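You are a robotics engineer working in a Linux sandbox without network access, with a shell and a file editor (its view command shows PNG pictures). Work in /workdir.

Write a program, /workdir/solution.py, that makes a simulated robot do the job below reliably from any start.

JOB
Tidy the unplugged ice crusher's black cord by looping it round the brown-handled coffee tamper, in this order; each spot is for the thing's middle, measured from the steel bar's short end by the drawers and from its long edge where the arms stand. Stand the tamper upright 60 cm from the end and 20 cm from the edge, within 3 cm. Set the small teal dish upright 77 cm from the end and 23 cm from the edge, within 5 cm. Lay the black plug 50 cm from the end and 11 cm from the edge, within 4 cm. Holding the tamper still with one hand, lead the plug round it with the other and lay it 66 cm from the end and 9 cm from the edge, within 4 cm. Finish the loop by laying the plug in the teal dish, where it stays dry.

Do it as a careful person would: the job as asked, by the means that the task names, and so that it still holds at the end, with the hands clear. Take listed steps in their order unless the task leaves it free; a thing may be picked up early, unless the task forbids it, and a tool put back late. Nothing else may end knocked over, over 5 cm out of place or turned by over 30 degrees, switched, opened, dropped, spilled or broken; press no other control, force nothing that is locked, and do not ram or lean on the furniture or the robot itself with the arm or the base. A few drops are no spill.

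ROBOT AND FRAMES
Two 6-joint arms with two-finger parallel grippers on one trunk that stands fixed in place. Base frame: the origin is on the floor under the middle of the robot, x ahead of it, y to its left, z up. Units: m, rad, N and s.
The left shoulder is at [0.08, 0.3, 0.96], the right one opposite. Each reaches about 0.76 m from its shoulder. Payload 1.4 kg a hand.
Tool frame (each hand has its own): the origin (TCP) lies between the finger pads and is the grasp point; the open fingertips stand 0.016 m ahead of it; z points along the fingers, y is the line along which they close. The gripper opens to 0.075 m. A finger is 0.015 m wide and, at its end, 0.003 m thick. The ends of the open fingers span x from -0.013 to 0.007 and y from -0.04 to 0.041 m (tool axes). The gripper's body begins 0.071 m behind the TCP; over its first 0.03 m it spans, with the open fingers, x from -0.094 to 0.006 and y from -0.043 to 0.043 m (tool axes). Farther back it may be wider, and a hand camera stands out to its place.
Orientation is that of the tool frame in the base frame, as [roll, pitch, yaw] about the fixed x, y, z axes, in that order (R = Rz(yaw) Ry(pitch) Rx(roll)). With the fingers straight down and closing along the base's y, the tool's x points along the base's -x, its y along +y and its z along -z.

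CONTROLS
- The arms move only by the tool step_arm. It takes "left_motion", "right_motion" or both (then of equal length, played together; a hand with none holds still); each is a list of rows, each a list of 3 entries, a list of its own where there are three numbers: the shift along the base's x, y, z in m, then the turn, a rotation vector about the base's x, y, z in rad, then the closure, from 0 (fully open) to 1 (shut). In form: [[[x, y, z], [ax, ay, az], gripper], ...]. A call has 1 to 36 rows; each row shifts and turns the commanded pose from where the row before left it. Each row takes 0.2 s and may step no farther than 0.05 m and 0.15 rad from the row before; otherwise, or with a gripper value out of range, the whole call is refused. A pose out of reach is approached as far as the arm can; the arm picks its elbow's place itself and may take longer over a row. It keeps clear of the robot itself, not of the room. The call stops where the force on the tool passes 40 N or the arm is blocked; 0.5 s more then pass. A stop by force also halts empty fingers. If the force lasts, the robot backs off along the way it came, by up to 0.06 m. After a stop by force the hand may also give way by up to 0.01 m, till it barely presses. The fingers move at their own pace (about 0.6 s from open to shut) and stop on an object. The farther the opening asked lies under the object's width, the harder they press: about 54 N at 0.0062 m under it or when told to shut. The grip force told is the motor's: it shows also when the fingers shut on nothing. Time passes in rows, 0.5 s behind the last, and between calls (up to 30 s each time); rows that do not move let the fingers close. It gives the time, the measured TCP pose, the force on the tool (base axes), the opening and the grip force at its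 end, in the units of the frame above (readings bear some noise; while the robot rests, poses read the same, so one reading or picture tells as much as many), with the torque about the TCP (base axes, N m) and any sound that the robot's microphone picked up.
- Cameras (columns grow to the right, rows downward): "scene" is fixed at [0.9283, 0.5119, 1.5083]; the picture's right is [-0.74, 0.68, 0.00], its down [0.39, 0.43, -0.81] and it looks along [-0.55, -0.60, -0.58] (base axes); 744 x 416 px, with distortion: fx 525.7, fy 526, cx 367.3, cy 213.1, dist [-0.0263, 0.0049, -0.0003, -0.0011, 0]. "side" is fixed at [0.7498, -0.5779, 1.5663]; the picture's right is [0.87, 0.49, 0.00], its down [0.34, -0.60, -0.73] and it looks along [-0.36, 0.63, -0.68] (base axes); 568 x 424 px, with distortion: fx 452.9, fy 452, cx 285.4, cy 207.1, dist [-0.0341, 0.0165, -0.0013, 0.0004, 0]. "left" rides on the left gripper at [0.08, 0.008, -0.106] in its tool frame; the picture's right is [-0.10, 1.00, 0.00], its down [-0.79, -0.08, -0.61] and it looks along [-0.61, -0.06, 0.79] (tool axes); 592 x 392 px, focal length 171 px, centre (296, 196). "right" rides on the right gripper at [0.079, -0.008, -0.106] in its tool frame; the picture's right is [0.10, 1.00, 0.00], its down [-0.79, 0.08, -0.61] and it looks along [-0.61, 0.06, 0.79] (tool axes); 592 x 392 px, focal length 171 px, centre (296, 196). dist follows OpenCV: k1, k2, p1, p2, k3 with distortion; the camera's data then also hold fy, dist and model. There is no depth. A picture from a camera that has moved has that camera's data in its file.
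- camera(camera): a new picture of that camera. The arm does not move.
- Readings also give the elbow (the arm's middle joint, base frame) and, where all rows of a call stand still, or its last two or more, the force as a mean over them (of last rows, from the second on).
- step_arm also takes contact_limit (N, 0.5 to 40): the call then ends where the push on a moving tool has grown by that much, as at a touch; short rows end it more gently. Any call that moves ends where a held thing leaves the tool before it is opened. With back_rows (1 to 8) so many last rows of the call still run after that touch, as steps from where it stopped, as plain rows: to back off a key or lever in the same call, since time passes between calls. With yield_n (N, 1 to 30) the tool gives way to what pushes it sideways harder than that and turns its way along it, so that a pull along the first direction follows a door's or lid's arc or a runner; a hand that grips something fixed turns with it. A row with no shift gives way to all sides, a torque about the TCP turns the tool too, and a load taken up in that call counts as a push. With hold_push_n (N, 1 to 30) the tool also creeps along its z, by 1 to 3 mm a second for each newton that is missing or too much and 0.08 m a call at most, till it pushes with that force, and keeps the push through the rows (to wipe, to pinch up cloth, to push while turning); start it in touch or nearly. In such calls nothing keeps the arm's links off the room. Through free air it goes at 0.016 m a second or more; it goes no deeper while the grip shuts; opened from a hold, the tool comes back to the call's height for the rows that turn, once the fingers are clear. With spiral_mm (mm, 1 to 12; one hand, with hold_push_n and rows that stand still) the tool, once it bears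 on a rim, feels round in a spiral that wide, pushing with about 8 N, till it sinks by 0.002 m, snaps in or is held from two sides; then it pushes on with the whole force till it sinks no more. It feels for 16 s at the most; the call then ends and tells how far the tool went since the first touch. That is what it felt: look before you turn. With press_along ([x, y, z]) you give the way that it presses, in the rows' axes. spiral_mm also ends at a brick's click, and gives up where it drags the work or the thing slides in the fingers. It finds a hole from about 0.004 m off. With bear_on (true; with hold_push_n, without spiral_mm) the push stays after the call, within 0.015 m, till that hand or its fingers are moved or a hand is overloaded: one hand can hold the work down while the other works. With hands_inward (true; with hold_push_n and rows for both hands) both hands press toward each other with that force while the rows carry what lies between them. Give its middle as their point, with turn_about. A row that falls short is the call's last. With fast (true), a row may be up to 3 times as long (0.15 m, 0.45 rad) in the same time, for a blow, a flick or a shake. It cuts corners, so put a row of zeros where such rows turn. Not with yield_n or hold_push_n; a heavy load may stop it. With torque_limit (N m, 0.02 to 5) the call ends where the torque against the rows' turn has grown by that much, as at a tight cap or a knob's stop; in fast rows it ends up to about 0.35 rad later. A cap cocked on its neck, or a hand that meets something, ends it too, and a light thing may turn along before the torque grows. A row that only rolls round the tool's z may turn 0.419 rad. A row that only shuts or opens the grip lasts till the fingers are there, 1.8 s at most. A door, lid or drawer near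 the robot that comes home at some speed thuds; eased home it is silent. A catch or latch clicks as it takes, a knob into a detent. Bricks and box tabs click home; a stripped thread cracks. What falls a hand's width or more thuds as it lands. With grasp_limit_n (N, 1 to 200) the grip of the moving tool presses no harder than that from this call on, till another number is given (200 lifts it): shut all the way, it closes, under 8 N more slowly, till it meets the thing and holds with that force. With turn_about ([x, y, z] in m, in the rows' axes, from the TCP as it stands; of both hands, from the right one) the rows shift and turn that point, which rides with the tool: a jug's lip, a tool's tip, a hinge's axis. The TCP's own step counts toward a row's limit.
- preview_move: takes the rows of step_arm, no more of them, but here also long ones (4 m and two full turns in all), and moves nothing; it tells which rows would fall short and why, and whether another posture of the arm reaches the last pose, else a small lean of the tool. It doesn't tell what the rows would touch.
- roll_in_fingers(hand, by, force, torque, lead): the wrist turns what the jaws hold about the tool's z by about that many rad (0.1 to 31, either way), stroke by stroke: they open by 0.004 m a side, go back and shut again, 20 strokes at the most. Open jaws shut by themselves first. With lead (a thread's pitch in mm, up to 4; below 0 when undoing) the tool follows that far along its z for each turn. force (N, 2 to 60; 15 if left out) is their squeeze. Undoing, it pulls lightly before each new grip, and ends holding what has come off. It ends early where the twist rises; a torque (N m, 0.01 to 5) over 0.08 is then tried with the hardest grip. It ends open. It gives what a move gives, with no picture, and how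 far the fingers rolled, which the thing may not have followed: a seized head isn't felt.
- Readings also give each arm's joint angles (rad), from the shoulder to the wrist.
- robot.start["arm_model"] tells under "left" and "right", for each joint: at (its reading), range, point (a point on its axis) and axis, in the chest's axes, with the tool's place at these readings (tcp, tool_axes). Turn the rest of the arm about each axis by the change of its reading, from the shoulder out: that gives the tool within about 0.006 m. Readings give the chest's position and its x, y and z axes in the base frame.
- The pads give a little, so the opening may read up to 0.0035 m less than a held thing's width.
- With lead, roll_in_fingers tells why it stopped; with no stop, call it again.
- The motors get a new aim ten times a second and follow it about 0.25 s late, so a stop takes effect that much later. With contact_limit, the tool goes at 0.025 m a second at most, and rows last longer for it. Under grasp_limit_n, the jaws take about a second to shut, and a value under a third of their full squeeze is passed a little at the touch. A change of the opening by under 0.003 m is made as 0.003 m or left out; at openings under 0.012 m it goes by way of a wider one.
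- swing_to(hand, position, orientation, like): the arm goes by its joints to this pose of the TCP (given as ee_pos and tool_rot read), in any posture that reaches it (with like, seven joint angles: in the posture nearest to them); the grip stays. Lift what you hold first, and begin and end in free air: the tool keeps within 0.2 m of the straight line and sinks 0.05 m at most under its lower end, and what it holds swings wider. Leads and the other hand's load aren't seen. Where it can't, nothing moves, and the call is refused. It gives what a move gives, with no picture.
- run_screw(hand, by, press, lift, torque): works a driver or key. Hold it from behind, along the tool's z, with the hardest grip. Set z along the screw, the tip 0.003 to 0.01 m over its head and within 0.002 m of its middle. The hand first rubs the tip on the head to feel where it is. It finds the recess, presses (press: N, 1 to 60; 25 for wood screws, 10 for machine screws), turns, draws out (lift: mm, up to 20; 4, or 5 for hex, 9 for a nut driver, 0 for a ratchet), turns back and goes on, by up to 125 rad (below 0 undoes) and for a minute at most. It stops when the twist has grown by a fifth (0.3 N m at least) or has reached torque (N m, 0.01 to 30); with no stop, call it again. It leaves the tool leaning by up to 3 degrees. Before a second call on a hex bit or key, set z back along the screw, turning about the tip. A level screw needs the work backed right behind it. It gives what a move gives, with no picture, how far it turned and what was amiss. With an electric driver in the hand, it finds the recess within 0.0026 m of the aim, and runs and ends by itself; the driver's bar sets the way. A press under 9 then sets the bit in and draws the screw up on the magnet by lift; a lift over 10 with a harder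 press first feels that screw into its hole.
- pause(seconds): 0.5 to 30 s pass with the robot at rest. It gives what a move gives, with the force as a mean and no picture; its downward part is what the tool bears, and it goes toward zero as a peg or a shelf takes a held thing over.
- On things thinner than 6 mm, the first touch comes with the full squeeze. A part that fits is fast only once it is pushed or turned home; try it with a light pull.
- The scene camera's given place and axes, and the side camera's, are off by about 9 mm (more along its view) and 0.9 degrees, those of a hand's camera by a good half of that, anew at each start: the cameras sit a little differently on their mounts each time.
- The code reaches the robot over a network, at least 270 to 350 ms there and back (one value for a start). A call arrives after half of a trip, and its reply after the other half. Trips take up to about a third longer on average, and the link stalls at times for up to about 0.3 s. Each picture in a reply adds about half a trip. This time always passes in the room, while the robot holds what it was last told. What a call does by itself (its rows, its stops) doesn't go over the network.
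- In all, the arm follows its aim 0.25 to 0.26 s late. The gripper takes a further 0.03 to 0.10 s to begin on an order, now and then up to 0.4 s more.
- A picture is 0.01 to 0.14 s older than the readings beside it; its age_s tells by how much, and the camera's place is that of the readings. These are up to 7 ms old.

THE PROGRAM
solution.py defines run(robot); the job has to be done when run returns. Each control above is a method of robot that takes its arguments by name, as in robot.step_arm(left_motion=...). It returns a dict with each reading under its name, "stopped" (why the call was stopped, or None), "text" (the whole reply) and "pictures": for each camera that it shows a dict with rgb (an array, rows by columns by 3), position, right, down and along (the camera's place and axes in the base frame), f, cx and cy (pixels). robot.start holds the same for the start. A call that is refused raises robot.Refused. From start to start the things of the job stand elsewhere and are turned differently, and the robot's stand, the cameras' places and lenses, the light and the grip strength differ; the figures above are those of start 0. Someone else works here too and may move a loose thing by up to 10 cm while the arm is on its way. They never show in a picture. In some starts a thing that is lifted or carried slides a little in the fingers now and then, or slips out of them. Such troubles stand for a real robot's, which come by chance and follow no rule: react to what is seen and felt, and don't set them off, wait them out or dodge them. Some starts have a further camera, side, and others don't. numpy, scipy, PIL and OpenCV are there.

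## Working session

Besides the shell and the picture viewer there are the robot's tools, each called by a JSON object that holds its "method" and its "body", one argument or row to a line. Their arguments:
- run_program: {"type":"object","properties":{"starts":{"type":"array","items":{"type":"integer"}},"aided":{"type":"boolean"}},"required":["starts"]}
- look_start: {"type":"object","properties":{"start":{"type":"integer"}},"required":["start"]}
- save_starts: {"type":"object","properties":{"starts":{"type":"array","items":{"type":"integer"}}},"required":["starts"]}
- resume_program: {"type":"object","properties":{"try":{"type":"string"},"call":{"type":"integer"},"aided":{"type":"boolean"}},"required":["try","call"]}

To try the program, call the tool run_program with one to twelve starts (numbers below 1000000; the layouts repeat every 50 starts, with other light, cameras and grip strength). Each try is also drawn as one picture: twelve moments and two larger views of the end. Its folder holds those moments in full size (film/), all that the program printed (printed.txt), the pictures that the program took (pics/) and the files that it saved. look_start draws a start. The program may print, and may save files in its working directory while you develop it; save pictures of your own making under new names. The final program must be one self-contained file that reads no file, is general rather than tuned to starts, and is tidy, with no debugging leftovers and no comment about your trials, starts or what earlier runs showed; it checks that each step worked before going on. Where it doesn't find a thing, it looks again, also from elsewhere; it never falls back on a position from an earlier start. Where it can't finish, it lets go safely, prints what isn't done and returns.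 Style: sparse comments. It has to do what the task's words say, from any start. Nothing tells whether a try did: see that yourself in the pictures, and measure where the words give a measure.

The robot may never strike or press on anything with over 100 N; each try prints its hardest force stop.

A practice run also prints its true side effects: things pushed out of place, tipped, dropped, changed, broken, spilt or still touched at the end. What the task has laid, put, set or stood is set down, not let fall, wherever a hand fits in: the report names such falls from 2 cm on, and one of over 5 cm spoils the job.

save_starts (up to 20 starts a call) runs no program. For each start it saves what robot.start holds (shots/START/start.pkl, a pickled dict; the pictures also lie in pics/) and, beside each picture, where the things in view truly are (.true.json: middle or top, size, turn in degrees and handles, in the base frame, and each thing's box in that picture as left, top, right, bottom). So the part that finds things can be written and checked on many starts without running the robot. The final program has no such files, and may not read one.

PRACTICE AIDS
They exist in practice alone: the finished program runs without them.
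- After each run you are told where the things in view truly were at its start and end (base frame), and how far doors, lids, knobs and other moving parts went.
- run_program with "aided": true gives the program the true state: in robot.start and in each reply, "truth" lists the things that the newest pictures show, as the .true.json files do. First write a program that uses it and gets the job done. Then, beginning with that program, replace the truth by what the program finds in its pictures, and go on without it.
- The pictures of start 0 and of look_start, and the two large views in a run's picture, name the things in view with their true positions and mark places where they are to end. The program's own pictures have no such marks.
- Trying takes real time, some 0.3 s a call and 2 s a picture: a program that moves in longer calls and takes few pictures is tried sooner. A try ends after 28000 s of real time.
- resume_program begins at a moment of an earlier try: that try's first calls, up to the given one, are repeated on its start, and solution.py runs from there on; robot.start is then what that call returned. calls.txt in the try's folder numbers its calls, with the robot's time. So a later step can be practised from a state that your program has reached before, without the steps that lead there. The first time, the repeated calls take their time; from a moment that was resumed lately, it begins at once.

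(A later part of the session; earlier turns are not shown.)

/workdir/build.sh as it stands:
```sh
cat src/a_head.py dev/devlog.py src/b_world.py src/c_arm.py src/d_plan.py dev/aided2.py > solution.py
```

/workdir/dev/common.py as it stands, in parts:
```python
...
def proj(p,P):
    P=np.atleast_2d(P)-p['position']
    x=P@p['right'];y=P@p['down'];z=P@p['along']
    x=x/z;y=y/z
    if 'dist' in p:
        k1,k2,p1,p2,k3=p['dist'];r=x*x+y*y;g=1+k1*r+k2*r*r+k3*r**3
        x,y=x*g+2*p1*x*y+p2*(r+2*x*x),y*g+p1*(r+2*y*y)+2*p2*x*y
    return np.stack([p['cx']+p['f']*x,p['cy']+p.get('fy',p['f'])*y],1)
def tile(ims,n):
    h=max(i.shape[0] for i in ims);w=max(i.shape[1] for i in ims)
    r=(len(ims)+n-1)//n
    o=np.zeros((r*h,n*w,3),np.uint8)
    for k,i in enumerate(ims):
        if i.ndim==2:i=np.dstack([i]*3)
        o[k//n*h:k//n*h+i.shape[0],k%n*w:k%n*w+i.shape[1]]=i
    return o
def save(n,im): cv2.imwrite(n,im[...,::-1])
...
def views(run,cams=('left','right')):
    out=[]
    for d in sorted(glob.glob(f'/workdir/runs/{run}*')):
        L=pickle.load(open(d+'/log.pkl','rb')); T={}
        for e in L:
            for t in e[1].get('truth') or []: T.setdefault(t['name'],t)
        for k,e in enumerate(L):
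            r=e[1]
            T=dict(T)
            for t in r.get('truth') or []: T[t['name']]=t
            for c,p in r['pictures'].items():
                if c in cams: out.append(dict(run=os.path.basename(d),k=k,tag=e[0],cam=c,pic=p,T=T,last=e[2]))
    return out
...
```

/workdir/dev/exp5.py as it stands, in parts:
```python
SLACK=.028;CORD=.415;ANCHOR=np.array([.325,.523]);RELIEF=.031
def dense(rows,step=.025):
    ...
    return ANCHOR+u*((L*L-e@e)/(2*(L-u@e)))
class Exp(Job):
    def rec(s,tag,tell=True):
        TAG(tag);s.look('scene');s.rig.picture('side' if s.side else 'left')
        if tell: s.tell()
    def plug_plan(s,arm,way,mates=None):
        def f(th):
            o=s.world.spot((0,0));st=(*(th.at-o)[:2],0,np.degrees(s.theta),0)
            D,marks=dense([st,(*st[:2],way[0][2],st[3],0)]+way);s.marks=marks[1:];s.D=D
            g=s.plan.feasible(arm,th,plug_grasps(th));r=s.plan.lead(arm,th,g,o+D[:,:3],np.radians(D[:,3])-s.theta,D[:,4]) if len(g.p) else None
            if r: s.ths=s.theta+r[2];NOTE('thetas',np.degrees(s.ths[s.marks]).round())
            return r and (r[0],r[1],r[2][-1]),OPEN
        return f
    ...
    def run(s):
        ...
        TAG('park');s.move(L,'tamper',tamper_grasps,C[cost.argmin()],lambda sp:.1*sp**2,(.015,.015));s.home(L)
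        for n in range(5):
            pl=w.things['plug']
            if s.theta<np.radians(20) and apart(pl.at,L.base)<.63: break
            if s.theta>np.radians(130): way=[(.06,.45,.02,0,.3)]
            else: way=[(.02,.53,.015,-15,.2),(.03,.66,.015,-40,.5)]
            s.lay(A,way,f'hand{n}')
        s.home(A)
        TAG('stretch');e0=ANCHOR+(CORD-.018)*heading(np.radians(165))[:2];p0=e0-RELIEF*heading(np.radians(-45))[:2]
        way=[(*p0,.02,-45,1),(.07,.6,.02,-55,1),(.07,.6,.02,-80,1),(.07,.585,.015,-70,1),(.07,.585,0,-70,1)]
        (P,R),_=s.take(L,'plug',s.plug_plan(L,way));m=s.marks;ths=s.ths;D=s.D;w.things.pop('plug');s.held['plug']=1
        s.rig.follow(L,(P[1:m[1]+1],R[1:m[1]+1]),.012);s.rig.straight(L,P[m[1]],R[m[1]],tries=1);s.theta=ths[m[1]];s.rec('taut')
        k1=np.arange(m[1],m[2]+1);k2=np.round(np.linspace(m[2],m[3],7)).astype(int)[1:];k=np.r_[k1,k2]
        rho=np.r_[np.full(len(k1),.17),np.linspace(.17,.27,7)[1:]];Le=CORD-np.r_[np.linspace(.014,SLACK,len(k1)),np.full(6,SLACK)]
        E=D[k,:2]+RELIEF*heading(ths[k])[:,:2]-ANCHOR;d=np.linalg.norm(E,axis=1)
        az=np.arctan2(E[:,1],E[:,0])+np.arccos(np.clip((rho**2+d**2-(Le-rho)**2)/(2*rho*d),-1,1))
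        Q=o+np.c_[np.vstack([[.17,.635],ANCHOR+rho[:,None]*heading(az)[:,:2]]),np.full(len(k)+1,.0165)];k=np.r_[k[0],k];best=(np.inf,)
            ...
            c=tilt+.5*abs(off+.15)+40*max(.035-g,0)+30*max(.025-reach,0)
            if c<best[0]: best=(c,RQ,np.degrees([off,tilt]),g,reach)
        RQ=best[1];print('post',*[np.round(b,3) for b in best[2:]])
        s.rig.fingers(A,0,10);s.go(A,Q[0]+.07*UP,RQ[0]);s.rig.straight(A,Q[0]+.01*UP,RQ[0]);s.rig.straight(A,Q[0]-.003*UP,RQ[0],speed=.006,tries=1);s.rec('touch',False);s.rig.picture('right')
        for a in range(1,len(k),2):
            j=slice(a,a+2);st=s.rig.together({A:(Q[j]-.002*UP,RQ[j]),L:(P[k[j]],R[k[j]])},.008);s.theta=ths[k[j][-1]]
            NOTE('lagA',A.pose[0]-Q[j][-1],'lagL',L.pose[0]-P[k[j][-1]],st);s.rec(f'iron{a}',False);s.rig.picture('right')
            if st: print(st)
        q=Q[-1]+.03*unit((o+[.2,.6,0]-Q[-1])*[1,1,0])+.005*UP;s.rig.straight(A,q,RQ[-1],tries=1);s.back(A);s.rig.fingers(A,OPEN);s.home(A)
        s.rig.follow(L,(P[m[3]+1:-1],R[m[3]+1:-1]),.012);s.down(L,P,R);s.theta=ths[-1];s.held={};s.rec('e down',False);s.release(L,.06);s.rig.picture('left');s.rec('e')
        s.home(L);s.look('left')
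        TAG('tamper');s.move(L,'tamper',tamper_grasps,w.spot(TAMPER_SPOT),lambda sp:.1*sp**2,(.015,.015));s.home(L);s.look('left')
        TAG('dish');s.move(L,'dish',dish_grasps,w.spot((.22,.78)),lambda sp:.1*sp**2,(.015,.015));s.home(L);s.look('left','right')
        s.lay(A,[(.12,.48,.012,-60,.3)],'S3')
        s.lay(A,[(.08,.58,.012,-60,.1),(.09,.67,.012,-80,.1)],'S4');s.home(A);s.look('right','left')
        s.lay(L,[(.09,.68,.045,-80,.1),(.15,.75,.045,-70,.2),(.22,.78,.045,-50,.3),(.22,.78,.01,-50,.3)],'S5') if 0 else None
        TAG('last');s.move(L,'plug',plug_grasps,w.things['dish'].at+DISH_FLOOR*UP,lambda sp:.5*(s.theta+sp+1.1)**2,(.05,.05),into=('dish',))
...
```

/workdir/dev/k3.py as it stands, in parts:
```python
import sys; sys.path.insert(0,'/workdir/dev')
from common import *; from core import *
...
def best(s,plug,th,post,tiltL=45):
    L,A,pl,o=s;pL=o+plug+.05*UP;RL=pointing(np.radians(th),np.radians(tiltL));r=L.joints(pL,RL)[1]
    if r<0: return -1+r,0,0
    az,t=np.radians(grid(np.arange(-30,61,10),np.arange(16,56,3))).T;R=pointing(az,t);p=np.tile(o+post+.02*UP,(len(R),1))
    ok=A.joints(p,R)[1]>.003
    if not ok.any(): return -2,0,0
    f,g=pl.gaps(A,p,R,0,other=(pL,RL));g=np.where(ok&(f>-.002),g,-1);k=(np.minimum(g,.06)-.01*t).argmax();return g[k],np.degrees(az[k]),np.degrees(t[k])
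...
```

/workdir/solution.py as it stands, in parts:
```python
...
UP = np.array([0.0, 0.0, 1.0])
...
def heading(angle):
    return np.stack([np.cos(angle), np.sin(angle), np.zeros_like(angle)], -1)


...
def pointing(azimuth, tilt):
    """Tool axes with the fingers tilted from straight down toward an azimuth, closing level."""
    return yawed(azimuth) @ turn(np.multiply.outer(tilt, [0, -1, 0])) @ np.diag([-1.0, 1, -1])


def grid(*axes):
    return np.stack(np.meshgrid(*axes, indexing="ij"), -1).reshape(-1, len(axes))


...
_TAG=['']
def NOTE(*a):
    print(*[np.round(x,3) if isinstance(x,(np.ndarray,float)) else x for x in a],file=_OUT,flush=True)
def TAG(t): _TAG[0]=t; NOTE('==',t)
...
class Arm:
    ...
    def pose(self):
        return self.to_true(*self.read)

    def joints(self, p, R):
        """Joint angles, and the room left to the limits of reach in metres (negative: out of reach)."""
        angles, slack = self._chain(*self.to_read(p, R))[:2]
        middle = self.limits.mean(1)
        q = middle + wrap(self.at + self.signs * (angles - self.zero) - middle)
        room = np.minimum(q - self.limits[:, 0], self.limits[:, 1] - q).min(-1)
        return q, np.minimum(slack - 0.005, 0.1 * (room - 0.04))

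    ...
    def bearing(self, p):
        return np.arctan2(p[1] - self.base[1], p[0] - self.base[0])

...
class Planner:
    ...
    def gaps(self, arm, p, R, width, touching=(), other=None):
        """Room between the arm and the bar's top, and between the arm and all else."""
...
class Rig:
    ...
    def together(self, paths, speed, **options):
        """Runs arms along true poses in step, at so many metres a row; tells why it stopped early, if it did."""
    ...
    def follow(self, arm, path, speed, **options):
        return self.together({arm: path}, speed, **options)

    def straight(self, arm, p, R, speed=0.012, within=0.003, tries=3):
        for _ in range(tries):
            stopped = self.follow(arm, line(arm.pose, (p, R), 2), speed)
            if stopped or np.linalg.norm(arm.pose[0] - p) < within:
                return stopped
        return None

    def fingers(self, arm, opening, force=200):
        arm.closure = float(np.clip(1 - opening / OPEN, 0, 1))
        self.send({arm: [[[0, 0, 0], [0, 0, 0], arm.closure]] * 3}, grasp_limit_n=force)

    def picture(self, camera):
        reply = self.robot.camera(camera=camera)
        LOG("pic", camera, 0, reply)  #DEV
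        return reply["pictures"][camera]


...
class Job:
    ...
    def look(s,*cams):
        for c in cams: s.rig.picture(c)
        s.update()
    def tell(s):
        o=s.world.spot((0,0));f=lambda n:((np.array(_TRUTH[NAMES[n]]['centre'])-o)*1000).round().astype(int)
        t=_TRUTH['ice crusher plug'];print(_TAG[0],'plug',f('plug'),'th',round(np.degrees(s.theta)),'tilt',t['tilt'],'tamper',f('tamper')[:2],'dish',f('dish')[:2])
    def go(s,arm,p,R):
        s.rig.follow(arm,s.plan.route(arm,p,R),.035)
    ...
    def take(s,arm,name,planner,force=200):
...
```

View /workdir/view/m.png

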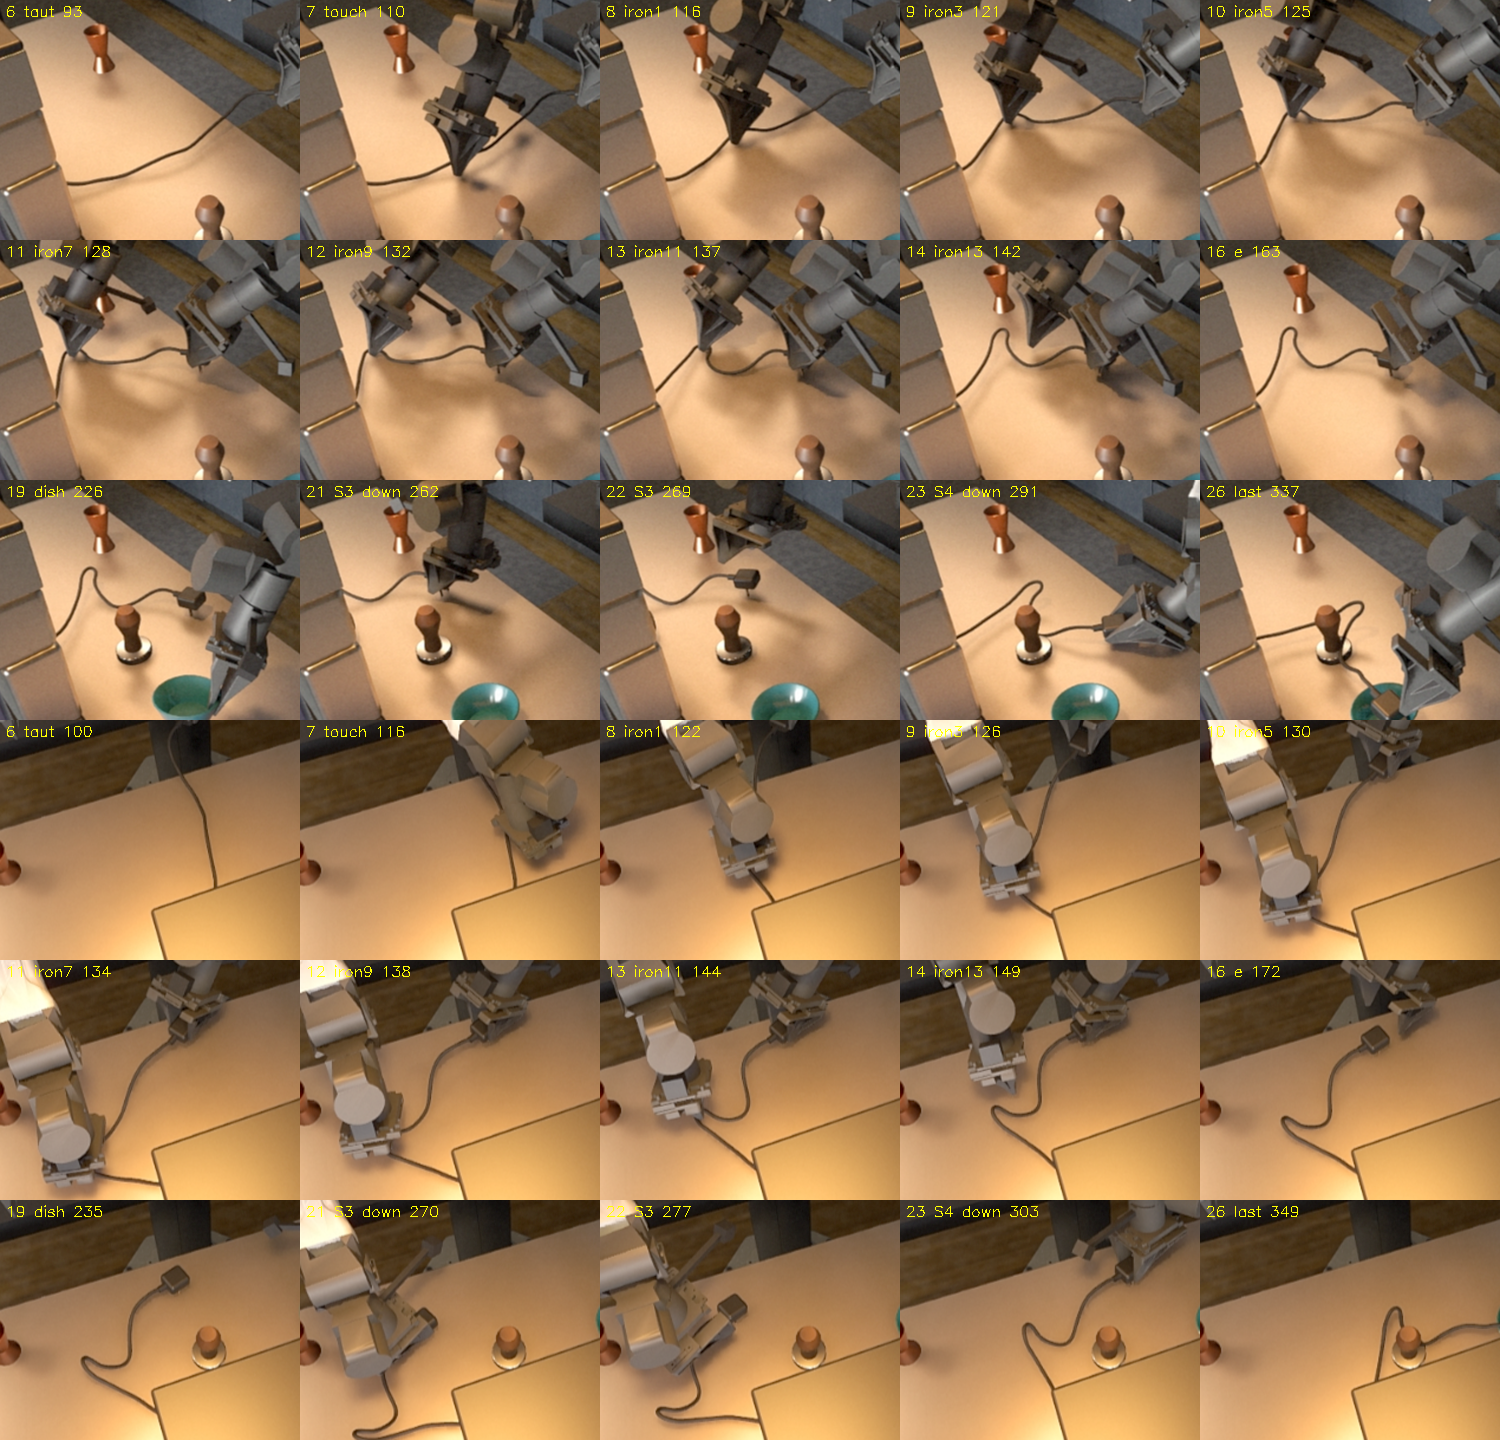

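```bash
cd /workdir; python - <<'E'
s=open('dev/exp5.py').read()
a=s.index("        TAG('stretch')");b=s.index("        q=Q[-1]+.03")
s=s[:a]+'''        TAG('stretch');e0=ANCHOR+(CORD-.012)*heading(np.radians(165))[:2];p0=e0-RELIEF*heading(np.radians(-45))[:2]
        way=[(*p0,.02,-45,1),(.07,.6,.02,-65,1),(.07,.585,.015,-65,1),(.07,.585,0,-65,1)]
        (P,R),_=s.take(L,'plug',s.plug_plan(L,way));m=s.marks;ths=s.ths;D=s.D;w.things.pop('plug');s.held['plug']=1
        s.rig.follow(L,(P[1:m[1]+1],R[1:m[1]+1]),.012);s.rig.straight(L,P[m[1]],R[m[1]],tries=1);s.theta=ths[m[1]];s.rec('taut')
        k=np.arange(m[1],m[2]+1);rho=np.full(len(k),.185);Le=CORD-np.linspace(.006,SLACK,len(k))
        E=D[k,:2]+RELIEF*heading(ths[k])[:,:2]-ANCHOR;d=np.linalg.norm(E,axis=1)
        az=np.arctan2(E[:,1],E[:,0])+np.arccos(np.clip((rho**2+d**2-(Le-rho)**2)/(2*rho*d),-1,1))
        Q=o+np.c_[np.vstack([[.155,.635],ANCHOR+rho[:,None]*heading(az)[:,:2]]),np.full(len(k)+1,.0165)];k=np.r_[k[0],k];best=(np.inf,)
        for off,tilt in np.radians(grid(np.arange(-30,31,10),np.arange(24,52,3))):
            RQ=pointing(np.array([A.bearing(q) for q in Q])+off,np.full(len(Q),tilt));reach=A.joints(Q,RQ)[1].min()
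            if reach<.005: continue
            g=min(s.plan.gaps(A,Q[i],RQ[i],0,other=(P[k[i]],R[k[i]]))[1] for i in range(len(Q)))
            c=tilt+.5*abs(off+.15)+40*max(.035-g,0)+30*max(.025-reach,0)
            if c<best[0]: best=(c,RQ,np.degrees([off,tilt]),g,reach)
        RQ=best[1];NOTE('post',*[np.round(b,3) for b in best[2:]])
        s.rig.fingers(A,0,10);s.go(A,Q[0]+.07*UP,RQ[0]);s.rig.straight(A,Q[0]+.025*UP,RQ[0],tries=1)
        aim=Q[0]-.012*UP;s.rig.follow(A,(aim[None],RQ[:1]),.006);over=A.pose[0][2]-aim[2];zc=A.pose[0][2];NOTE('over',over)
        s.rig.follow(A,((A.pose[0]+max(over-.002,0)*UP)[None],RQ[:1]),.006);Q[:,2]=A.pose[0][2];s.rec('touch',False)
        st=s.rig.together({A:(Q[1:],RQ[1:]),L:(P[k[1:]],R[k[1:]])},.008);s.theta=ths[k[-1]]
        NOTE('lagA',A.pose[0]-Q[-1],'lagL',L.pose[0]-P[k[-1]],st);s.rec('iron',False);s.rig.picture('right')
        if st: print(st)
'''+s[b:].replace('m[3]','m[2]')
s=s.replace('SLACK=.028','SLACK=.012').replace("s.look('scene');s.rig.picture('side' if s.side else 'left')","s.look('scene')").replace("        if tell: s.tell()","        if tell and tag[0]!='t' and tag!='end': s.tell()")
s=s.replace("class Exp(Job):","class Exp(Job):\n    def tell(s):\n        if _TAG[0] not in('park','dish'): Job.tell(s)")
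open('dev/exp5.py','w').write(s)
E
sh build.sh; cat dev/thtab.py dev/exp5.py >> solution.py; OMP_NUM_THREADS=1 python dev/mock.py 1
```

```text
0 279s 197 calls cpu 2: last plug [220 780  18] th -36 tilt 7 tamper [200 600] dish [220 780]
1 298s 217 calls cpu 3: last plug [220 780  15] th -58 tilt 19 tamper [200 600] dish [220 780]
2 275s 198 calls cpu 3: last plug [220 780  18] th -55 tilt 2 tamper [200 600] dish [220 780]
3 337s 236 calls cpu 2: last plug [220 780  12] th -60 tilt 30 tamper [200 600] dish [220 780]
4 341s 236 calls cpu 3: last plug [220 780  12] th -56 tilt 32 tamper [200 600] dish [220 780]
5 337s 236 calls cpu 2: last plug [220 780  12] th -57 tilt 29 tamper [200 600] dish [220 780]
6 306s 216 calls cpu 2: last plug [220 780  16] th -56 tilt 17 tamper [200 600] dish [220 780]
7 272s 197 calls cpu 2: last plug [220 780  18] th -59 tilt 6 tamper [200 600] dish [220 780]
8 306s 216 calls cpu 2: last plug [220 780  15] th -60 tilt 21 tamper [200 600] dish [220 780]
9 278s 198 calls cpu 2: last plug [220 780  18] th -59 tilt 8 tamper [200 600] dish [220 780]
10 303s 216 calls cpu 2: last plug [220 780  16] th -57 tilt 13 tamper [200 600] dish [220 780]
11 270s 197 calls cpu 2: last plug [220 780  18] th -60 tilt 5 tamper [200 600] dish [220 780]
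12 279s 198 calls cpu 2: last plug [220 780  16] th -55 tilt 31 tamper [200 600] dish [220 780]
13 269s 197 calls cpu 2: last plug [220 780  18] th -59 tilt 1 tamper [200 600] dish [220 780]
14 305s 216 calls cpu 2: last plug [220 780  16] th -60 tilt 5 tamper [200 600] dish [220 780]
15 272s 197 calls cpu 2: last plug [220 780  18] th -57 tilt 1 tamper [200 600] dish [220 780]
16 273s 197 calls cpu 2: last plug [220 780  18] th -55 tilt 5 tamper [200 600] dish [220 780]
17 280s 197 calls cpu 2: last plug [220 780  18] th -55 tilt 8 tamper [200 600] dish [220 780]
18 302s 216 calls cpu 2: last plug [220 780  16] th -60 tilt 6 tamper [200 600] dish [220 780]
19 309s 217 calls cpu 2: last plug [220 780  16] th -54 tilt 9 tamper [200 600] dish [220 780]
20 313s 217 calls cpu 2: last plug [220 780  16] th -50 tilt 9 tamper [200 600] dish [220 780]
21 278s 198 calls cpu 2: last plug [220 780  16] th -62 tilt 30 tamper [200 600] dish [220 780]
22 280s 198 calls cpu 2: last plug [220 780  18] th -61 tilt 6 tamper [200 600] dish [220 780]
23 298s 217 calls cpu 3: last plug [220 780  16] th -59 tilt 9 tamper [200 600] dish [220 780]
24 300s 217 calls cpu 2: last plug [220 780  14] th -61 tilt 27 tamper [200 600] dish [220 780]
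25 303s 216 calls cpu 2: last plug [220 780  16] th -57 tilt 4 tamper [200 600] dish [220 780]
26 272s 197 calls cpu 2: last plug [220 780  18] th -58 tilt 7 tamper [200 600] dish [220 780]
27 340s 236 calls cpu 3: last plug [220 780  12] th -64 tilt 29 tamper [200 600] dish [220 780]
28 279s 198 calls cpu 2: last plug [220 780  17] th -54 tilt 26 tamper [200 600] dish [220 780]
29 280s 198 calls cpu 2: last plug [220 780  18] th -61 tilt 6 tamper [200 600] dish [220 780]
30 309s 217 calls cpu 2: last plug [220 780  14] th -61 tilt 27 tamper [200 600] dish [220 780]
31 310s 217 calls cpu 2: last plug [220 780  16] th -55 tilt 26 tamper [200 600] dish [220 780]
32 307s 216 calls cpu 2: last plug [220 780  15] th -54 tilt 20 tamper [200 600] dish [220 780]
33 305s 217 calls cpu 2: last plug [220 780  16] th -58 tilt 8 tamper [200 600] dish [220 780]
34 272s 197 calls cpu 3: last plug [220 780  18] th -55 tilt 5 tamper [200 600] dish [220 780]
35 277s 198 calls cpu 2: last plug [220 780  18] th -60 tilt 0 tamper [200 600] dish [220 780]
36 303s 216 calls cpu 2: last plug [220 780  16] th -55 tilt 7 tamper [200 600] dish [220 780]
37 278s 197 calls cpu 2: last plug [220 780  18] th -59 tilt 1 tamper [200 600] dish [220 780]
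38 267s 197 calls cpu 2: last plug [220 780  18] th -59 tilt 3 tamper [200 600] dish [220 780]
39 279s 198 calls cpu 2: last plug [220 780  18] th -56 tilt 7 tamper [200 600] dish [220 780]
40 275s 197 calls cpu 3: last plug [220 780  18] th -62 tilt 6 tamper [200 600] dish [220 780]
41 301s 216 calls cpu 2: last plug [220 780  16] th -59 tilt 9 tamper [200 600] dish [220 780]
42 274s 197 calls cpu 2: last plug [220 780  18] th -61 tilt 1 tamper [200 600] dish [220 780]
43 273s 197 calls cpu 2: last plug [220 780  18] th -56 tilt 24 tamper [200 600] dish [220 780]
44 307s 216 calls cpu 2: last plug [220 780  15] th -54 tilt 25 tamper [200 600] dish [220 780]
45 35s 29 calls cpu 0: TROUBLE no plan plug
46 335s 236 calls cpu 2: last plug [220 780  14] th -61 tilt 7 tamper [200 600] dish [220 780]
47 310s 216 calls cpu 2: last plug [220 780  16] th -48 tilt 7 tamper [200 600] dish [220 780]
48 278s 197 calls cpu 2: last plug [220 780  18] th -58 tilt 10 tamper [200 600] dish [220 780]
49 299s 216 calls cpu 3: last plug [220 780  16] th -61 tilt 10 tamper [200 600] dish [220 780]
```

{"method": "run_program", "body": {
  "starts": [1,3,5,12,17,31],
  "aided": true
}}

```text
start 1: the program ran to its end; ended at 185 s after 131 calls; force stops 0; side effects: none; picture: runs/019_start1/film.png
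truly, at the start (base frame, m): coffee tamper middle [0.417, 0.108, 0.944], turned 78.0 degrees; steel bar top top [0.68, 0.4, 0.9], turned -90.0 degrees; olive dish middle [0.589, 0.13, 0.918], turned -64.0 degrees; ice crusher plug middle [0.471, -0.355, 0.92], turned -54.0 degrees; copper jigger middle [0.4, -0.45, 0.943], turned 90.0 degrees; ice crusher cord middle [0.474, -0.269, 0.91]; lid middle [0.412, 0.278, 0.711], turned -89.0 degrees; fork middle [0.404, -0.563, 0.696], turned -108.0 degrees; teaspoon middle [0.392, -0.325, 0.692], turned -78.0 degrees; lid middle [0.412, 0.071, 0.711], turned -93.0 degrees; spoon drawer middle [0.523, -0.45, 0.722], slid to 0.0 (shut 0.0, open 0.46)
truly, at the end (base frame, m): coffee tamper middle [0.446, 0.117, 0.944], turned 77.0 degrees; steel bar top top [0.68, 0.4, 0.9], turned -90.0 degrees; olive dish middle [0.589, 0.13, 0.918], turned -64.0 degrees; ice crusher plug middle [0.281, -0.064, 0.836], turned 38.0 degrees; copper jigger middle [0.4, -0.45, 0.943], turned 90.0 degrees; ice crusher cord middle [0.455, -0.129, 0.911]; lid middle [0.412, 0.071, 0.711], turned -93.0 degrees; juice carton middle [0.412, 0.071, 0.596], turned -93.0 degrees; teaspoon middle [0.392, -0.325, 0.692], turned -78.0 degrees; spoon drawer middle [0.523, -0.45, 0.722], slid to 0.0 (shut 0.0, open 0.46); ice crusher middle [0.745, -0.15, 1.06], turned 90.0 degrees
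truly, parts that move: spoon drawer slides from 0 (shut) to 460 (open) mm: 0 at the start, 0 to 0 on the way, 0 at the end; ice crusher hopper drawer slides from 0 (shut) to 170 (open) mm: 0 at the start, 0 to 0 on the way, 0 at the end; napkin drawer slides from 0 (shut) to 460 (open) mm: 0 at the start, 0 to 0 on the way, 0 at the end
start plug [166 388  20] th 216 tilt 19 tamper [112 851] dish [284 873]
hand0 plug [ 62 450  21] th 104 tilt 14 tamper [141 860] dish [284 873]
hand1 plug [-24 679 -64] th -52 tilt 56 tamper [141 860] dish [284 873]
missed plug
missed plug
missed plug
missed plug
TROUBLE no grasp

start 3: the program ran to its end; ended at 454 s after 292 calls; force stops 0; side effects: jigger copper was pushed out of place; picture: runs/019_start3/film.png
truly, at the start (base frame, m): coffee tamper middle [0.522, 0.104, 0.944], turned -60.0 degrees; steel bar top top [0.78, 0.5, 0.9], turned -90.0 degrees; olive dish middle [0.646, 0.31, 0.918], turned 173.0 degrees; ice crusher plug middle [0.616, -0.18, 0.919], turned 54.0 degrees; copper jigger middle [0.5, -0.35, 0.943], turned 90.0 degrees; teaspoon middle [0.492, -0.225, 0.692], turned -78.0 degrees; lid middle [0.512, 0.378, 0.711], turned -89.0 degrees; fork middle [0.504, -0.463, 0.696], turned -108.0 degrees; spoon drawer middle [0.623, -0.35, 0.722], slid to 0.0 (shut 0.0, open 0.46); juice carton middle [0.515, 0.288, 0.596], turned -92.0 degrees; ice crusher cord middle [0.646, -0.174, 0.93]; juice carton middle [0.512, 0.378, 0.596], turned -89.0 degrees; juice cupboard door middle [0.41, 0.189, 0.474], turned to 0.0 degrees (shut 0.0, open 105.0)
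truly, at the end (base frame, m): coffee tamper middle [0.644, -0.006, 0.944], turned -75.0 degrees; steel bar top top [0.78, 0.5, 0.9], turned -90.0 degrees; olive dish middle [0.583, 0.189, 0.918], turned -179.0 degrees; ice crusher plug middle [0.586, 0.183, 0.933], turned 138.0 degrees; copper jigger middle [0.43, -0.263, 0.943], turned 27.0 degrees; lid middle [0.512, 0.378, 0.711], turned -89.0 degrees; lid middle [0.515, 0.288, 0.711], turned -92.0 degrees
truly, parts that move: spoon drawer slides from 0 (shut) to 460 (open) mm: 0 at the start, 0 to 0 on the way, 0 at the end; juice cupboard door turns from 0 (shut) to 105 (open) degrees: 0 at the start, 0 to 0 on the way, 0 at the end; ice crusher hopper drawer slides from 0 (shut) to 170 (open) mm: 0 at the start, 0 to 0 on the way, 0 at the end; napkin drawer slides from 0 (shut) to 460 (open) mm: 0 at the start, 0 to 0 on the way, 0 at the end
start plug [211 463  19] th 324 tilt 30 tamper [117 747] dish [241 953]
hand0 plug [ 96 462  20] th 197 tilt 37 tamper [233 799] dish [241 953]
moved mid plug
hand1 plug [104 475  21] th 191 tilt 47 tamper [233 799] dish [241 953]
moved far plug
hand2 plug [140 487  26] th -129 tilt 90 tamper [233 799] dish [241 953]
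hand3 plug [ 72 619  18] th -172 tilt 90 tamper [233 799] dish [241 953]
e plug [121 587  18] th 29 tilt 90 tamper [233 799] dish [241 953]
tamper plug [121 587  18] th 29 tilt 90 tamper [208 604] dish [241 953]
S3 plug [ 98 497  18] th -44 tilt 90 tamper [208 604] dish [225 790]
S4 plug [115 656  19] th 38 tilt 92 tamper [208 604] dish [225 790]
last plug [181 826  33] th 48 tilt 111 tamper [239 637] dish [178 832]

start 5: the program ran to its end; ended at 211 s after 143 calls; force stops 0; side effects: none; picture: runs/019_start5/film.png
truly, at the start (base frame, m): coffee tamper middle [0.507, 0.002, 0.944], turned -143.0 degrees; steel bar top top [0.78, 0.45, 0.9], turned -90.0 degrees; olive dish middle [0.657, 0.281, 0.918], turned 51.0 degrees; ice crusher plug middle [0.652, -0.191, 0.919], turned 9.0 degrees; copper jigger middle [0.5, -0.4, 0.943], turned 90.0 degrees; ice crusher cord middle [0.63, -0.201, 0.923]; juice carton middle [0.512, 0.328, 0.596], turned -89.0 degrees; spoon drawer middle [0.623, -0.4, 0.722], slid to 0.0 (shut 0.0, open 0.46); juice carton middle [0.515, 0.238, 0.596], turned -92.0 degrees; juice carton middle [0.512, 0.121, 0.596], turned -93.0 degrees; bar spoon middle [0.661, -0.37, 0.689], turned -97.0 degrees; ice maker flap middle [0.391, 0.665, 0.671], turned to -0.0 degrees (shut 0.0, open 95.0)
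truly, at the end (base frame, m): coffee tamper middle [0.605, 0.132, 0.944], turned -145.0 degrees; steel bar top top [0.78, 0.45, 0.9], turned -90.0 degrees; olive dish middle [0.657, 0.281, 0.918], turned 51.0 degrees; ice crusher plug middle [0.377, -0.053, 0.809], turned 165.0 degrees; ice crusher cord middle [0.553, -0.09, 0.914]; copper jigger middle [0.5, -0.4, 0.943], turned 90.0 degrees; juice carton middle [0.512, 0.121, 0.596], turned -93.0 degrees
truly, parts that move: spoon drawer slides from 0 (shut) to 460 (open) mm: 0 at the start, 0 to 0 on the way, 0 at the end; ice maker flap turns from 0 (shut) to 95 (open) degrees: -0 at the start, -0 to -0 on the way, -0 at the end; ice crusher hopper drawer slides from 0 (shut) to 170 (open) mm: 0 at the start, 0 to 0 on the way, 0 at the end
start plug [247 502  19] th 279 tilt 29 tamper [102 695] dish [252 974]
hand0 plug [ 63 467  22] th 135 tilt 39 tamper [200 825] dish [252 974]
hand1 plug [ 53 456  22] th 102 tilt 45 tamper [200 825] dish [252 974]
hand2 plug [ -3 678  20] th 155 tilt 154 tamper [200 825] dish [252 974]
moved far plug
missed plug
missed plug
missed plug
TROUBLE no grasp

start 12: the program ran to its end; ended at 315 s after 223 calls; force stops 0; side effects: none; picture: runs/019_start12/film.png
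truly, at the start (base frame, m): coffee tamper middle [0.49, -0.011, 0.944], turned -141.0 degrees; steel bar top top [0.78, 0.45, 0.9], turned -90.0 degrees; olive dish middle [0.618, 0.172, 0.918], turned -47.0 degrees; ice crusher plug middle [0.659, -0.305, 0.919], turned 83.0 degrees; copper jigger middle [0.5, -0.4, 0.943], turned 90.0 degrees; juice carton middle [0.512, 0.328, 0.596], turned -89.0 degrees; spoon drawer middle [0.623, -0.4, 0.722], slid to 0.0 (shut 0.0, open 0.46); juice carton middle [0.515, 0.238, 0.596], turned -92.0 degrees; ice crusher cord middle [0.703, -0.234, 0.953]; juice carton middle [0.512, 0.121, 0.596], turned -93.0 degrees; ice maker flap middle [0.391, 0.665, 0.671], turned to -0.0 degrees (shut 0.0, open 95.0)
truly, at the end (base frame, m): coffee tamper middle [0.607, -0.103, 0.944], turned -139.0 degrees; steel bar top top [0.78, 0.45, 0.9], turned -90.0 degrees; olive dish middle [0.629, 0.08, 0.918], turned -57.0 degrees; ice crusher plug middle [0.638, 0.064, 0.94], turned -16.0 degrees; copper jigger middle [0.5, -0.4, 0.943], turned 90.0 degrees; ice crusher cord middle [0.605, -0.101, 0.931]
truly, parts that move: spoon drawer slides from 0 (shut) to 460 (open) mm: 0 at the start, 0 to 0 on the way, 0 at the end; ice maker flap turns from 0 (shut) to 95 (open) degrees: -0 at the start, -0 to -0 on the way, -0 at the end; ice crusher hopper drawer slides from 0 (shut) to 170 (open) mm: 0 at the start, 0 to 0 on the way, 0 at the end; napkin drawer slides from 0 (shut) to 460 (open) mm: 0 at the start, 0 to 0 on the way, 0 at the end
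start plug [254 388  19] th -7 tilt 31 tamper [ 85 682] dish [213 865]
moved far tamper
hand0 plug [ 45 628  20] th -78 tilt 43 tamper [ 81 895] dish [213 865]
fell short
e plug [ 89 577  20] th -84 tilt 44 tamper [ 81 895] dish [213 865]
tamper plug [ 89 577  20] th -84 tilt 44 tamper [202 590] dish [213 865]
S3 plug [114 485  19] th -78 tilt 31 tamper [202 590] dish [223 778]
S4 plug [114 648  20] th -102 tilt 44 tamper [202 590] dish [223 778]
last plug [233 757  40] th -106 tilt 46 tamper [202 590] dish [224 773]

start 17: the program ran to its end; ended at 320 s after 216 calls; force stops 0; side effects: none; picture: runs/019_start17/film.png
truly, at the start (base frame, m): coffee tamper middle [0.484, -0.064, 0.944], turned -87.0 degrees; steel bar top top [0.73, 0.4, 0.9], turned -90.0 degrees; olive dish middle [0.625, 0.174, 0.918], turned 30.0 degrees; ice crusher plug middle [0.561, -0.307, 0.921], turned -11.0 degrees; copper jigger middle [0.45, -0.45, 0.943], turned 90.0 degrees; ice crusher cord middle [0.632, -0.333, 0.914]; juice carton middle [0.462, 0.278, 0.596], turned -89.0 degrees; spoon drawer middle [0.573, -0.45, 0.722], slid to 0.0 (shut 0.0, open 0.46); ice maker flap middle [0.341, 0.615, 0.671], turned to -0.0 degrees (shut 0.0, open 95.0); juice carton middle [0.462, 0.071, 0.596], turned -93.0 degrees
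truly, at the end (base frame, m): coffee tamper middle [0.556, -0.146, 0.944], turned -88.0 degrees; steel bar top top [0.73, 0.4, 0.9], turned -90.0 degrees; olive dish middle [0.565, 0.041, 0.918], turned 27.0 degrees; ice crusher plug middle [0.568, 0.032, 0.926], turned -9.0 degrees; copper jigger middle [0.45, -0.45, 0.943], turned 90.0 degrees; ice crusher cord middle [0.551, -0.151, 0.929]; teaspoon middle [0.442, -0.325, 0.692], turned -78.0 degrees
truly, parts that move: spoon drawer slides from 0 (shut) to 460 (open) mm: 0 at the start, 0 to 0 on the way, 0 at the end; ice maker flap turns from 0 (shut) to 95 (open) degrees: -0 at the start, -0 to -0 on the way, -0 at the end; ice crusher hopper drawer slides from 0 (shut) to 170 (open) mm: 0 at the start, 0 to 0 on the way, 0 at the end; napkin drawer slides from 0 (shut) to 460 (open) mm: 0 at the start, 0 to 0 on the way, 0 at the end
start plug [206 436  21] th -101 tilt 8 tamper [129 679] dish [270 917]
hand0 plug [ 76 617  21] th -89 tilt 11 tamper [233 796] dish [270 917]
e plug [ 73 573  21] th -89 tilt 10 tamper [233 796] dish [270 917]
tamper plug [ 73 573  21] th -89 tilt 10 tamper [201 597] dish [270 917]
S3 plug [124 479  21] th -83 tilt 6 tamper [201 597] dish [218 782]
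S4 plug [ 97 657  21] th -102 tilt 11 tamper [201 597] dish [218 782]
last plug [213 775  26] th -99 tilt 8 tamper [201 597] dish [210 784]

start 31: the program ran to its end; ended at 348 s after 240 calls; force stops 1, the hardest at 40 N; side effects: none; picture: runs/019_start31/film.png
truly, at the start (base frame, m): coffee tamper middle [0.533, 0.015, 0.944], turned 73.0 degrees; steel bar top top [0.78, 0.5, 0.9], turned -90.0 degrees; olive dish middle [0.513, 0.263, 0.918], turned 63.0 degrees; ice crusher plug middle [0.688, -0.127, 0.921], turned -91.0 degrees; copper jigger middle [0.5, -0.35, 0.943], turned 90.0 degrees; spoon drawer middle [0.623, -0.35, 0.722], slid to 0.0 (shut 0.0, open 0.46); juice carton middle [0.515, 0.288, 0.596], turned -92.0 degrees; juice carton middle [0.512, 0.378, 0.596], turned -89.0 degrees; juice carton middle [0.512, 0.171, 0.596], turned -93.0 degrees; ice crusher cord middle [0.62, -0.066, 0.914]; juice cupboard door middle [0.41, 0.189, 0.474], turned to 0.0 degrees (shut 0.0, open 105.0)
truly, at the end (base frame, m): coffee tamper middle [0.607, -0.046, 0.944], turned 48.0 degrees; steel bar top top [0.78, 0.5, 0.9], turned -90.0 degrees; olive dish middle [0.612, 0.149, 0.918], turned 73.0 degrees; ice crusher plug middle [0.605, 0.155, 0.924], turned -26.0 degrees; copper jigger middle [0.5, -0.35, 0.943], turned 90.0 degrees; ice crusher cord middle [0.618, -0.043, 0.95]
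truly, parts that move: spoon drawer slides from 0 (shut) to 460 (open) mm: 0 at the start, 0 to 0 on the way, 0 at the end; juice cupboard door turns from 0 (shut) to 105 (open) degrees: 0 at the start, 0 to 0 on the way, 0 at the end; ice crusher hopper drawer slides from 0 (shut) to 170 (open) mm: 0 at the start, 0 to 0 on the way, 0 at the end; napkin drawer slides from 0 (shut) to 460 (open) mm: 0 at the start, 0 to 0 on the way, 0 at the end
start plug [283 516  21] th 179 tilt 26 tamper [128 658] dish [108 906]
hand0 plug [ 84 467  20] th 96 tilt 20 tamper [236 797] dish [108 906]
hand1 plug [ 34 661  20] th 6 tilt 20 tamper [236 797] dish [108 906]
e plug [ 70 591  20] th -77 tilt 24 tamper [236 797] dish [108 906]
tamper plug [ 70 591  20] th -77 tilt 24 tamper [202 597] dish [108 906]
S3 plug [ -1 543   2] th -49 tilt 0 tamper [202 597] dish [223 783]
S4 plug [  3 626   2] th -57 tilt 0 tamper [202 597] dish [223 783]
last plug [200 798  24] th -116 tilt 61 tamper [202 597] dish [207 792]
```

```bash
cd /workdir; cat > dev/seq.py <<'E'
import sys,re; sys.path.insert(0,'/workdir/dev')
from common import *
# seq.py CAMS N TAGREGEX RUN...
cams=sys.argv[1].split(',');n=int(sys.argv[2]);pat=sys.argv[3];ims=[];W=1500//n;H=int(W*.8)
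for run in sys.argv[4:]:
  V=views(run+'/' if 'start' in run else run,cams)
  for k,v in enumerate(V):
    if not re.fullmatch(pat,v['tag']) or (k+1<len(V) and V[k+1]['tag']==v['tag']): continue
    T=v['T'];c=np.array(T['steel bar top']['top'])+[-.375,-1.143,0]
    u=proj(v['pic'],c+[.13,.55,.03])[0];d=np.linalg.norm(v['pic']['position']-c-[.2,.62,0]);h=int(.27*v['pic']['f']/d)
    im=cv2.getRectSubPix(v['pic']['rgb'],(2*h,int(1.6*h)),tuple(u));im=cv2.resize(im,(W,H),interpolation=cv2.INTER_CUBIC)
    im=(255*(im/255.)**.75).astype(np.uint8)
    cv2.putText(im,f"{v['run'].split('start')[1]} {v['tag'][:22]}",(5,14),0,.45,(255,255,0),1);ims.append(im)
  ims+=[ims[-1]*0]*(-len(ims)%n)
save('/workdir/view/m.png',tile(ims,n))
E
python dev/seq.py scene 7 'start|hand.|hand. down|taut|iron|e|S3|S3 down|S4|end' 019_start1 019_start5 019_start3 019_start31
```

```text
Traceback (most recent call last):
  File "/workdir/dev/seq.py", line 6, in <module>
    V=views(run+'/' if 'start' in run else run,cams)
  File "/workdir/dev/common.py", line 36, in views
    L=pickle.load(open(d+'/log.pkl','rb')); T={}
                  ~~~~^^^^^^^^^^^^^^^^^^^
NotADirectoryError: [Errno 20] Not a directory: '/workdir/runs/019_start1/calls.txt/log.pkl'
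```

View /workdir/view/m.png

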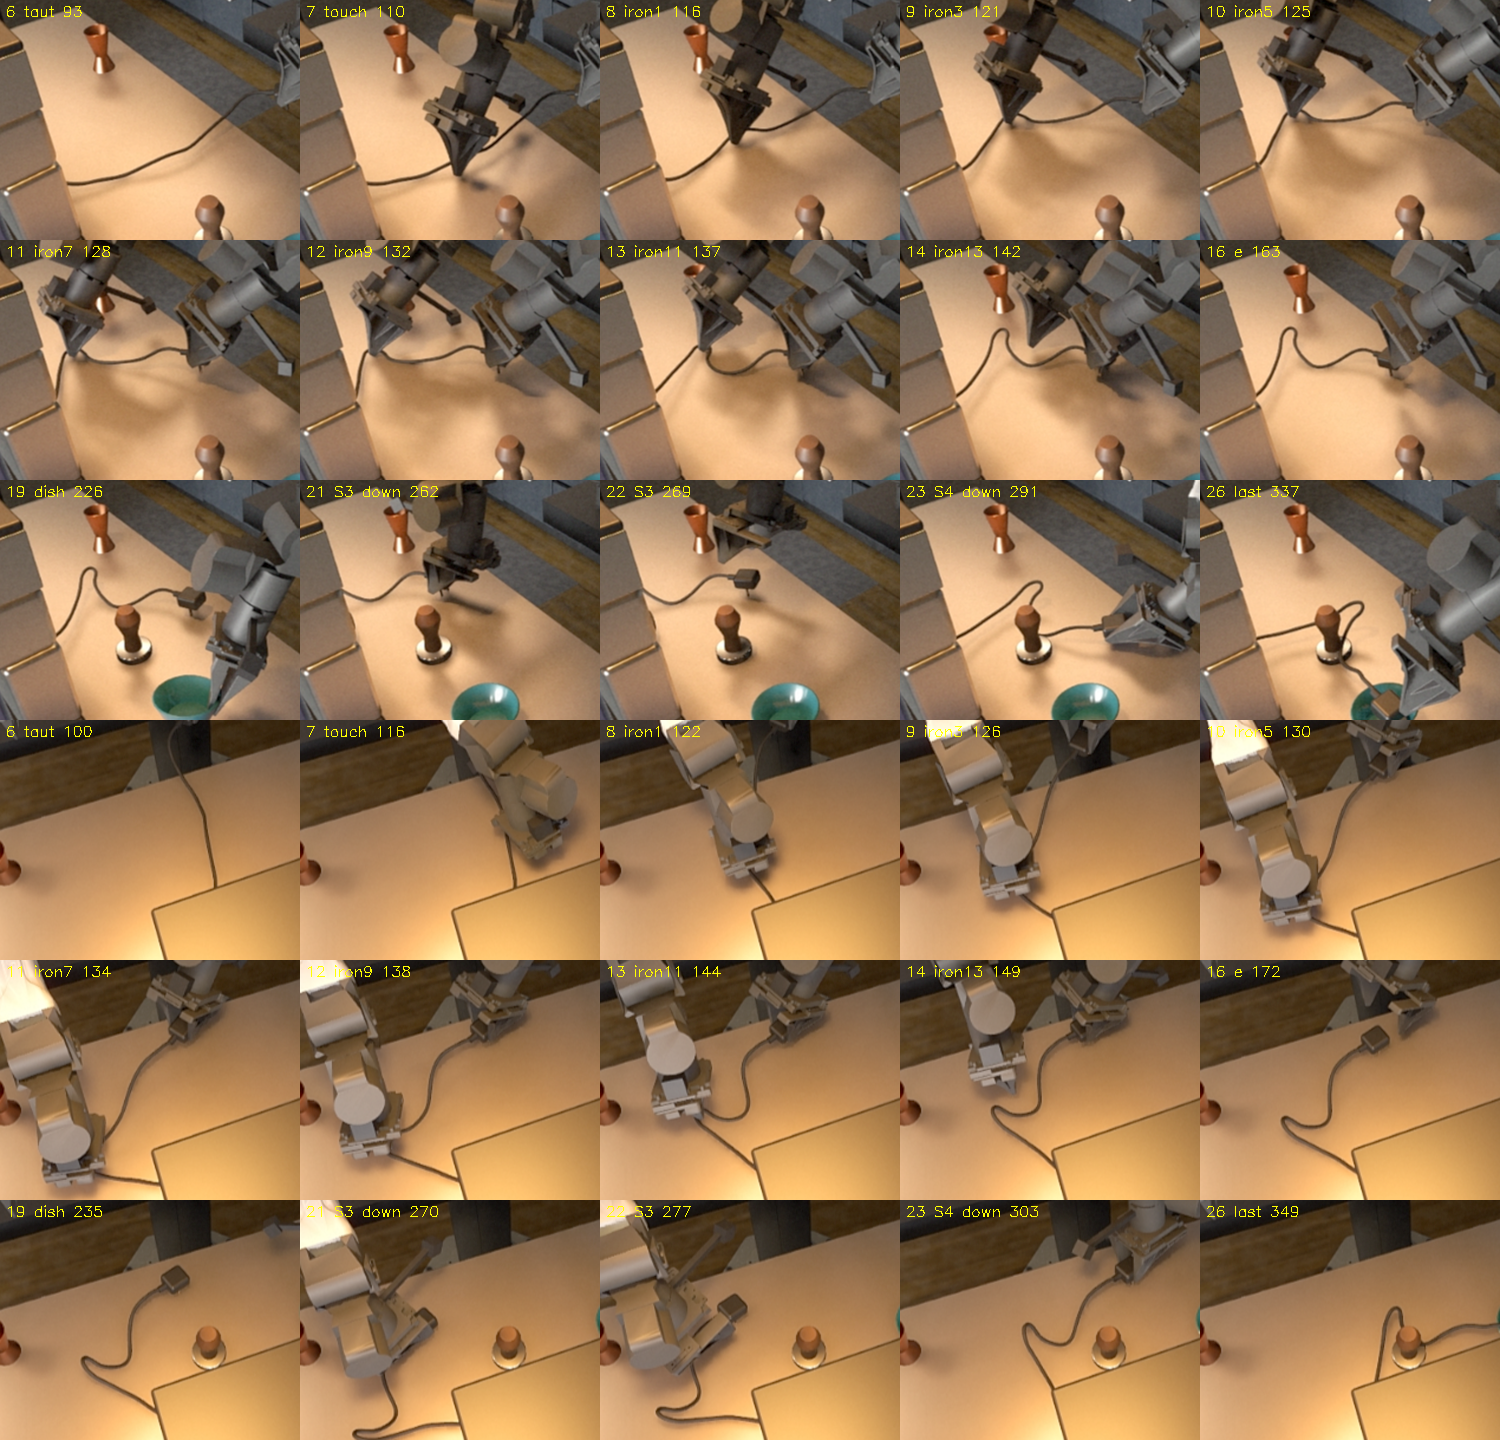

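```bash
cd /workdir; sed -i "s#for d in sorted(glob.glob(f'/workdir/runs/{run}\*')):#for d in sorted(glob.glob(f'/workdir/runs/{run}'+('' if 'start' in run else '*'))):#" dev/common.py; sed -i "s#views(run+'/' if 'start' in run else run,cams)#views(run,cams)#" dev/seq.py; rm view/m.png; python dev/seq.py scene 7 'start|hand.|hand. down|taut|iron|e|S3|S3 down|S4|end' 019_start1 019_start5 019_start3 019_start31
```

```text
(no output)
```

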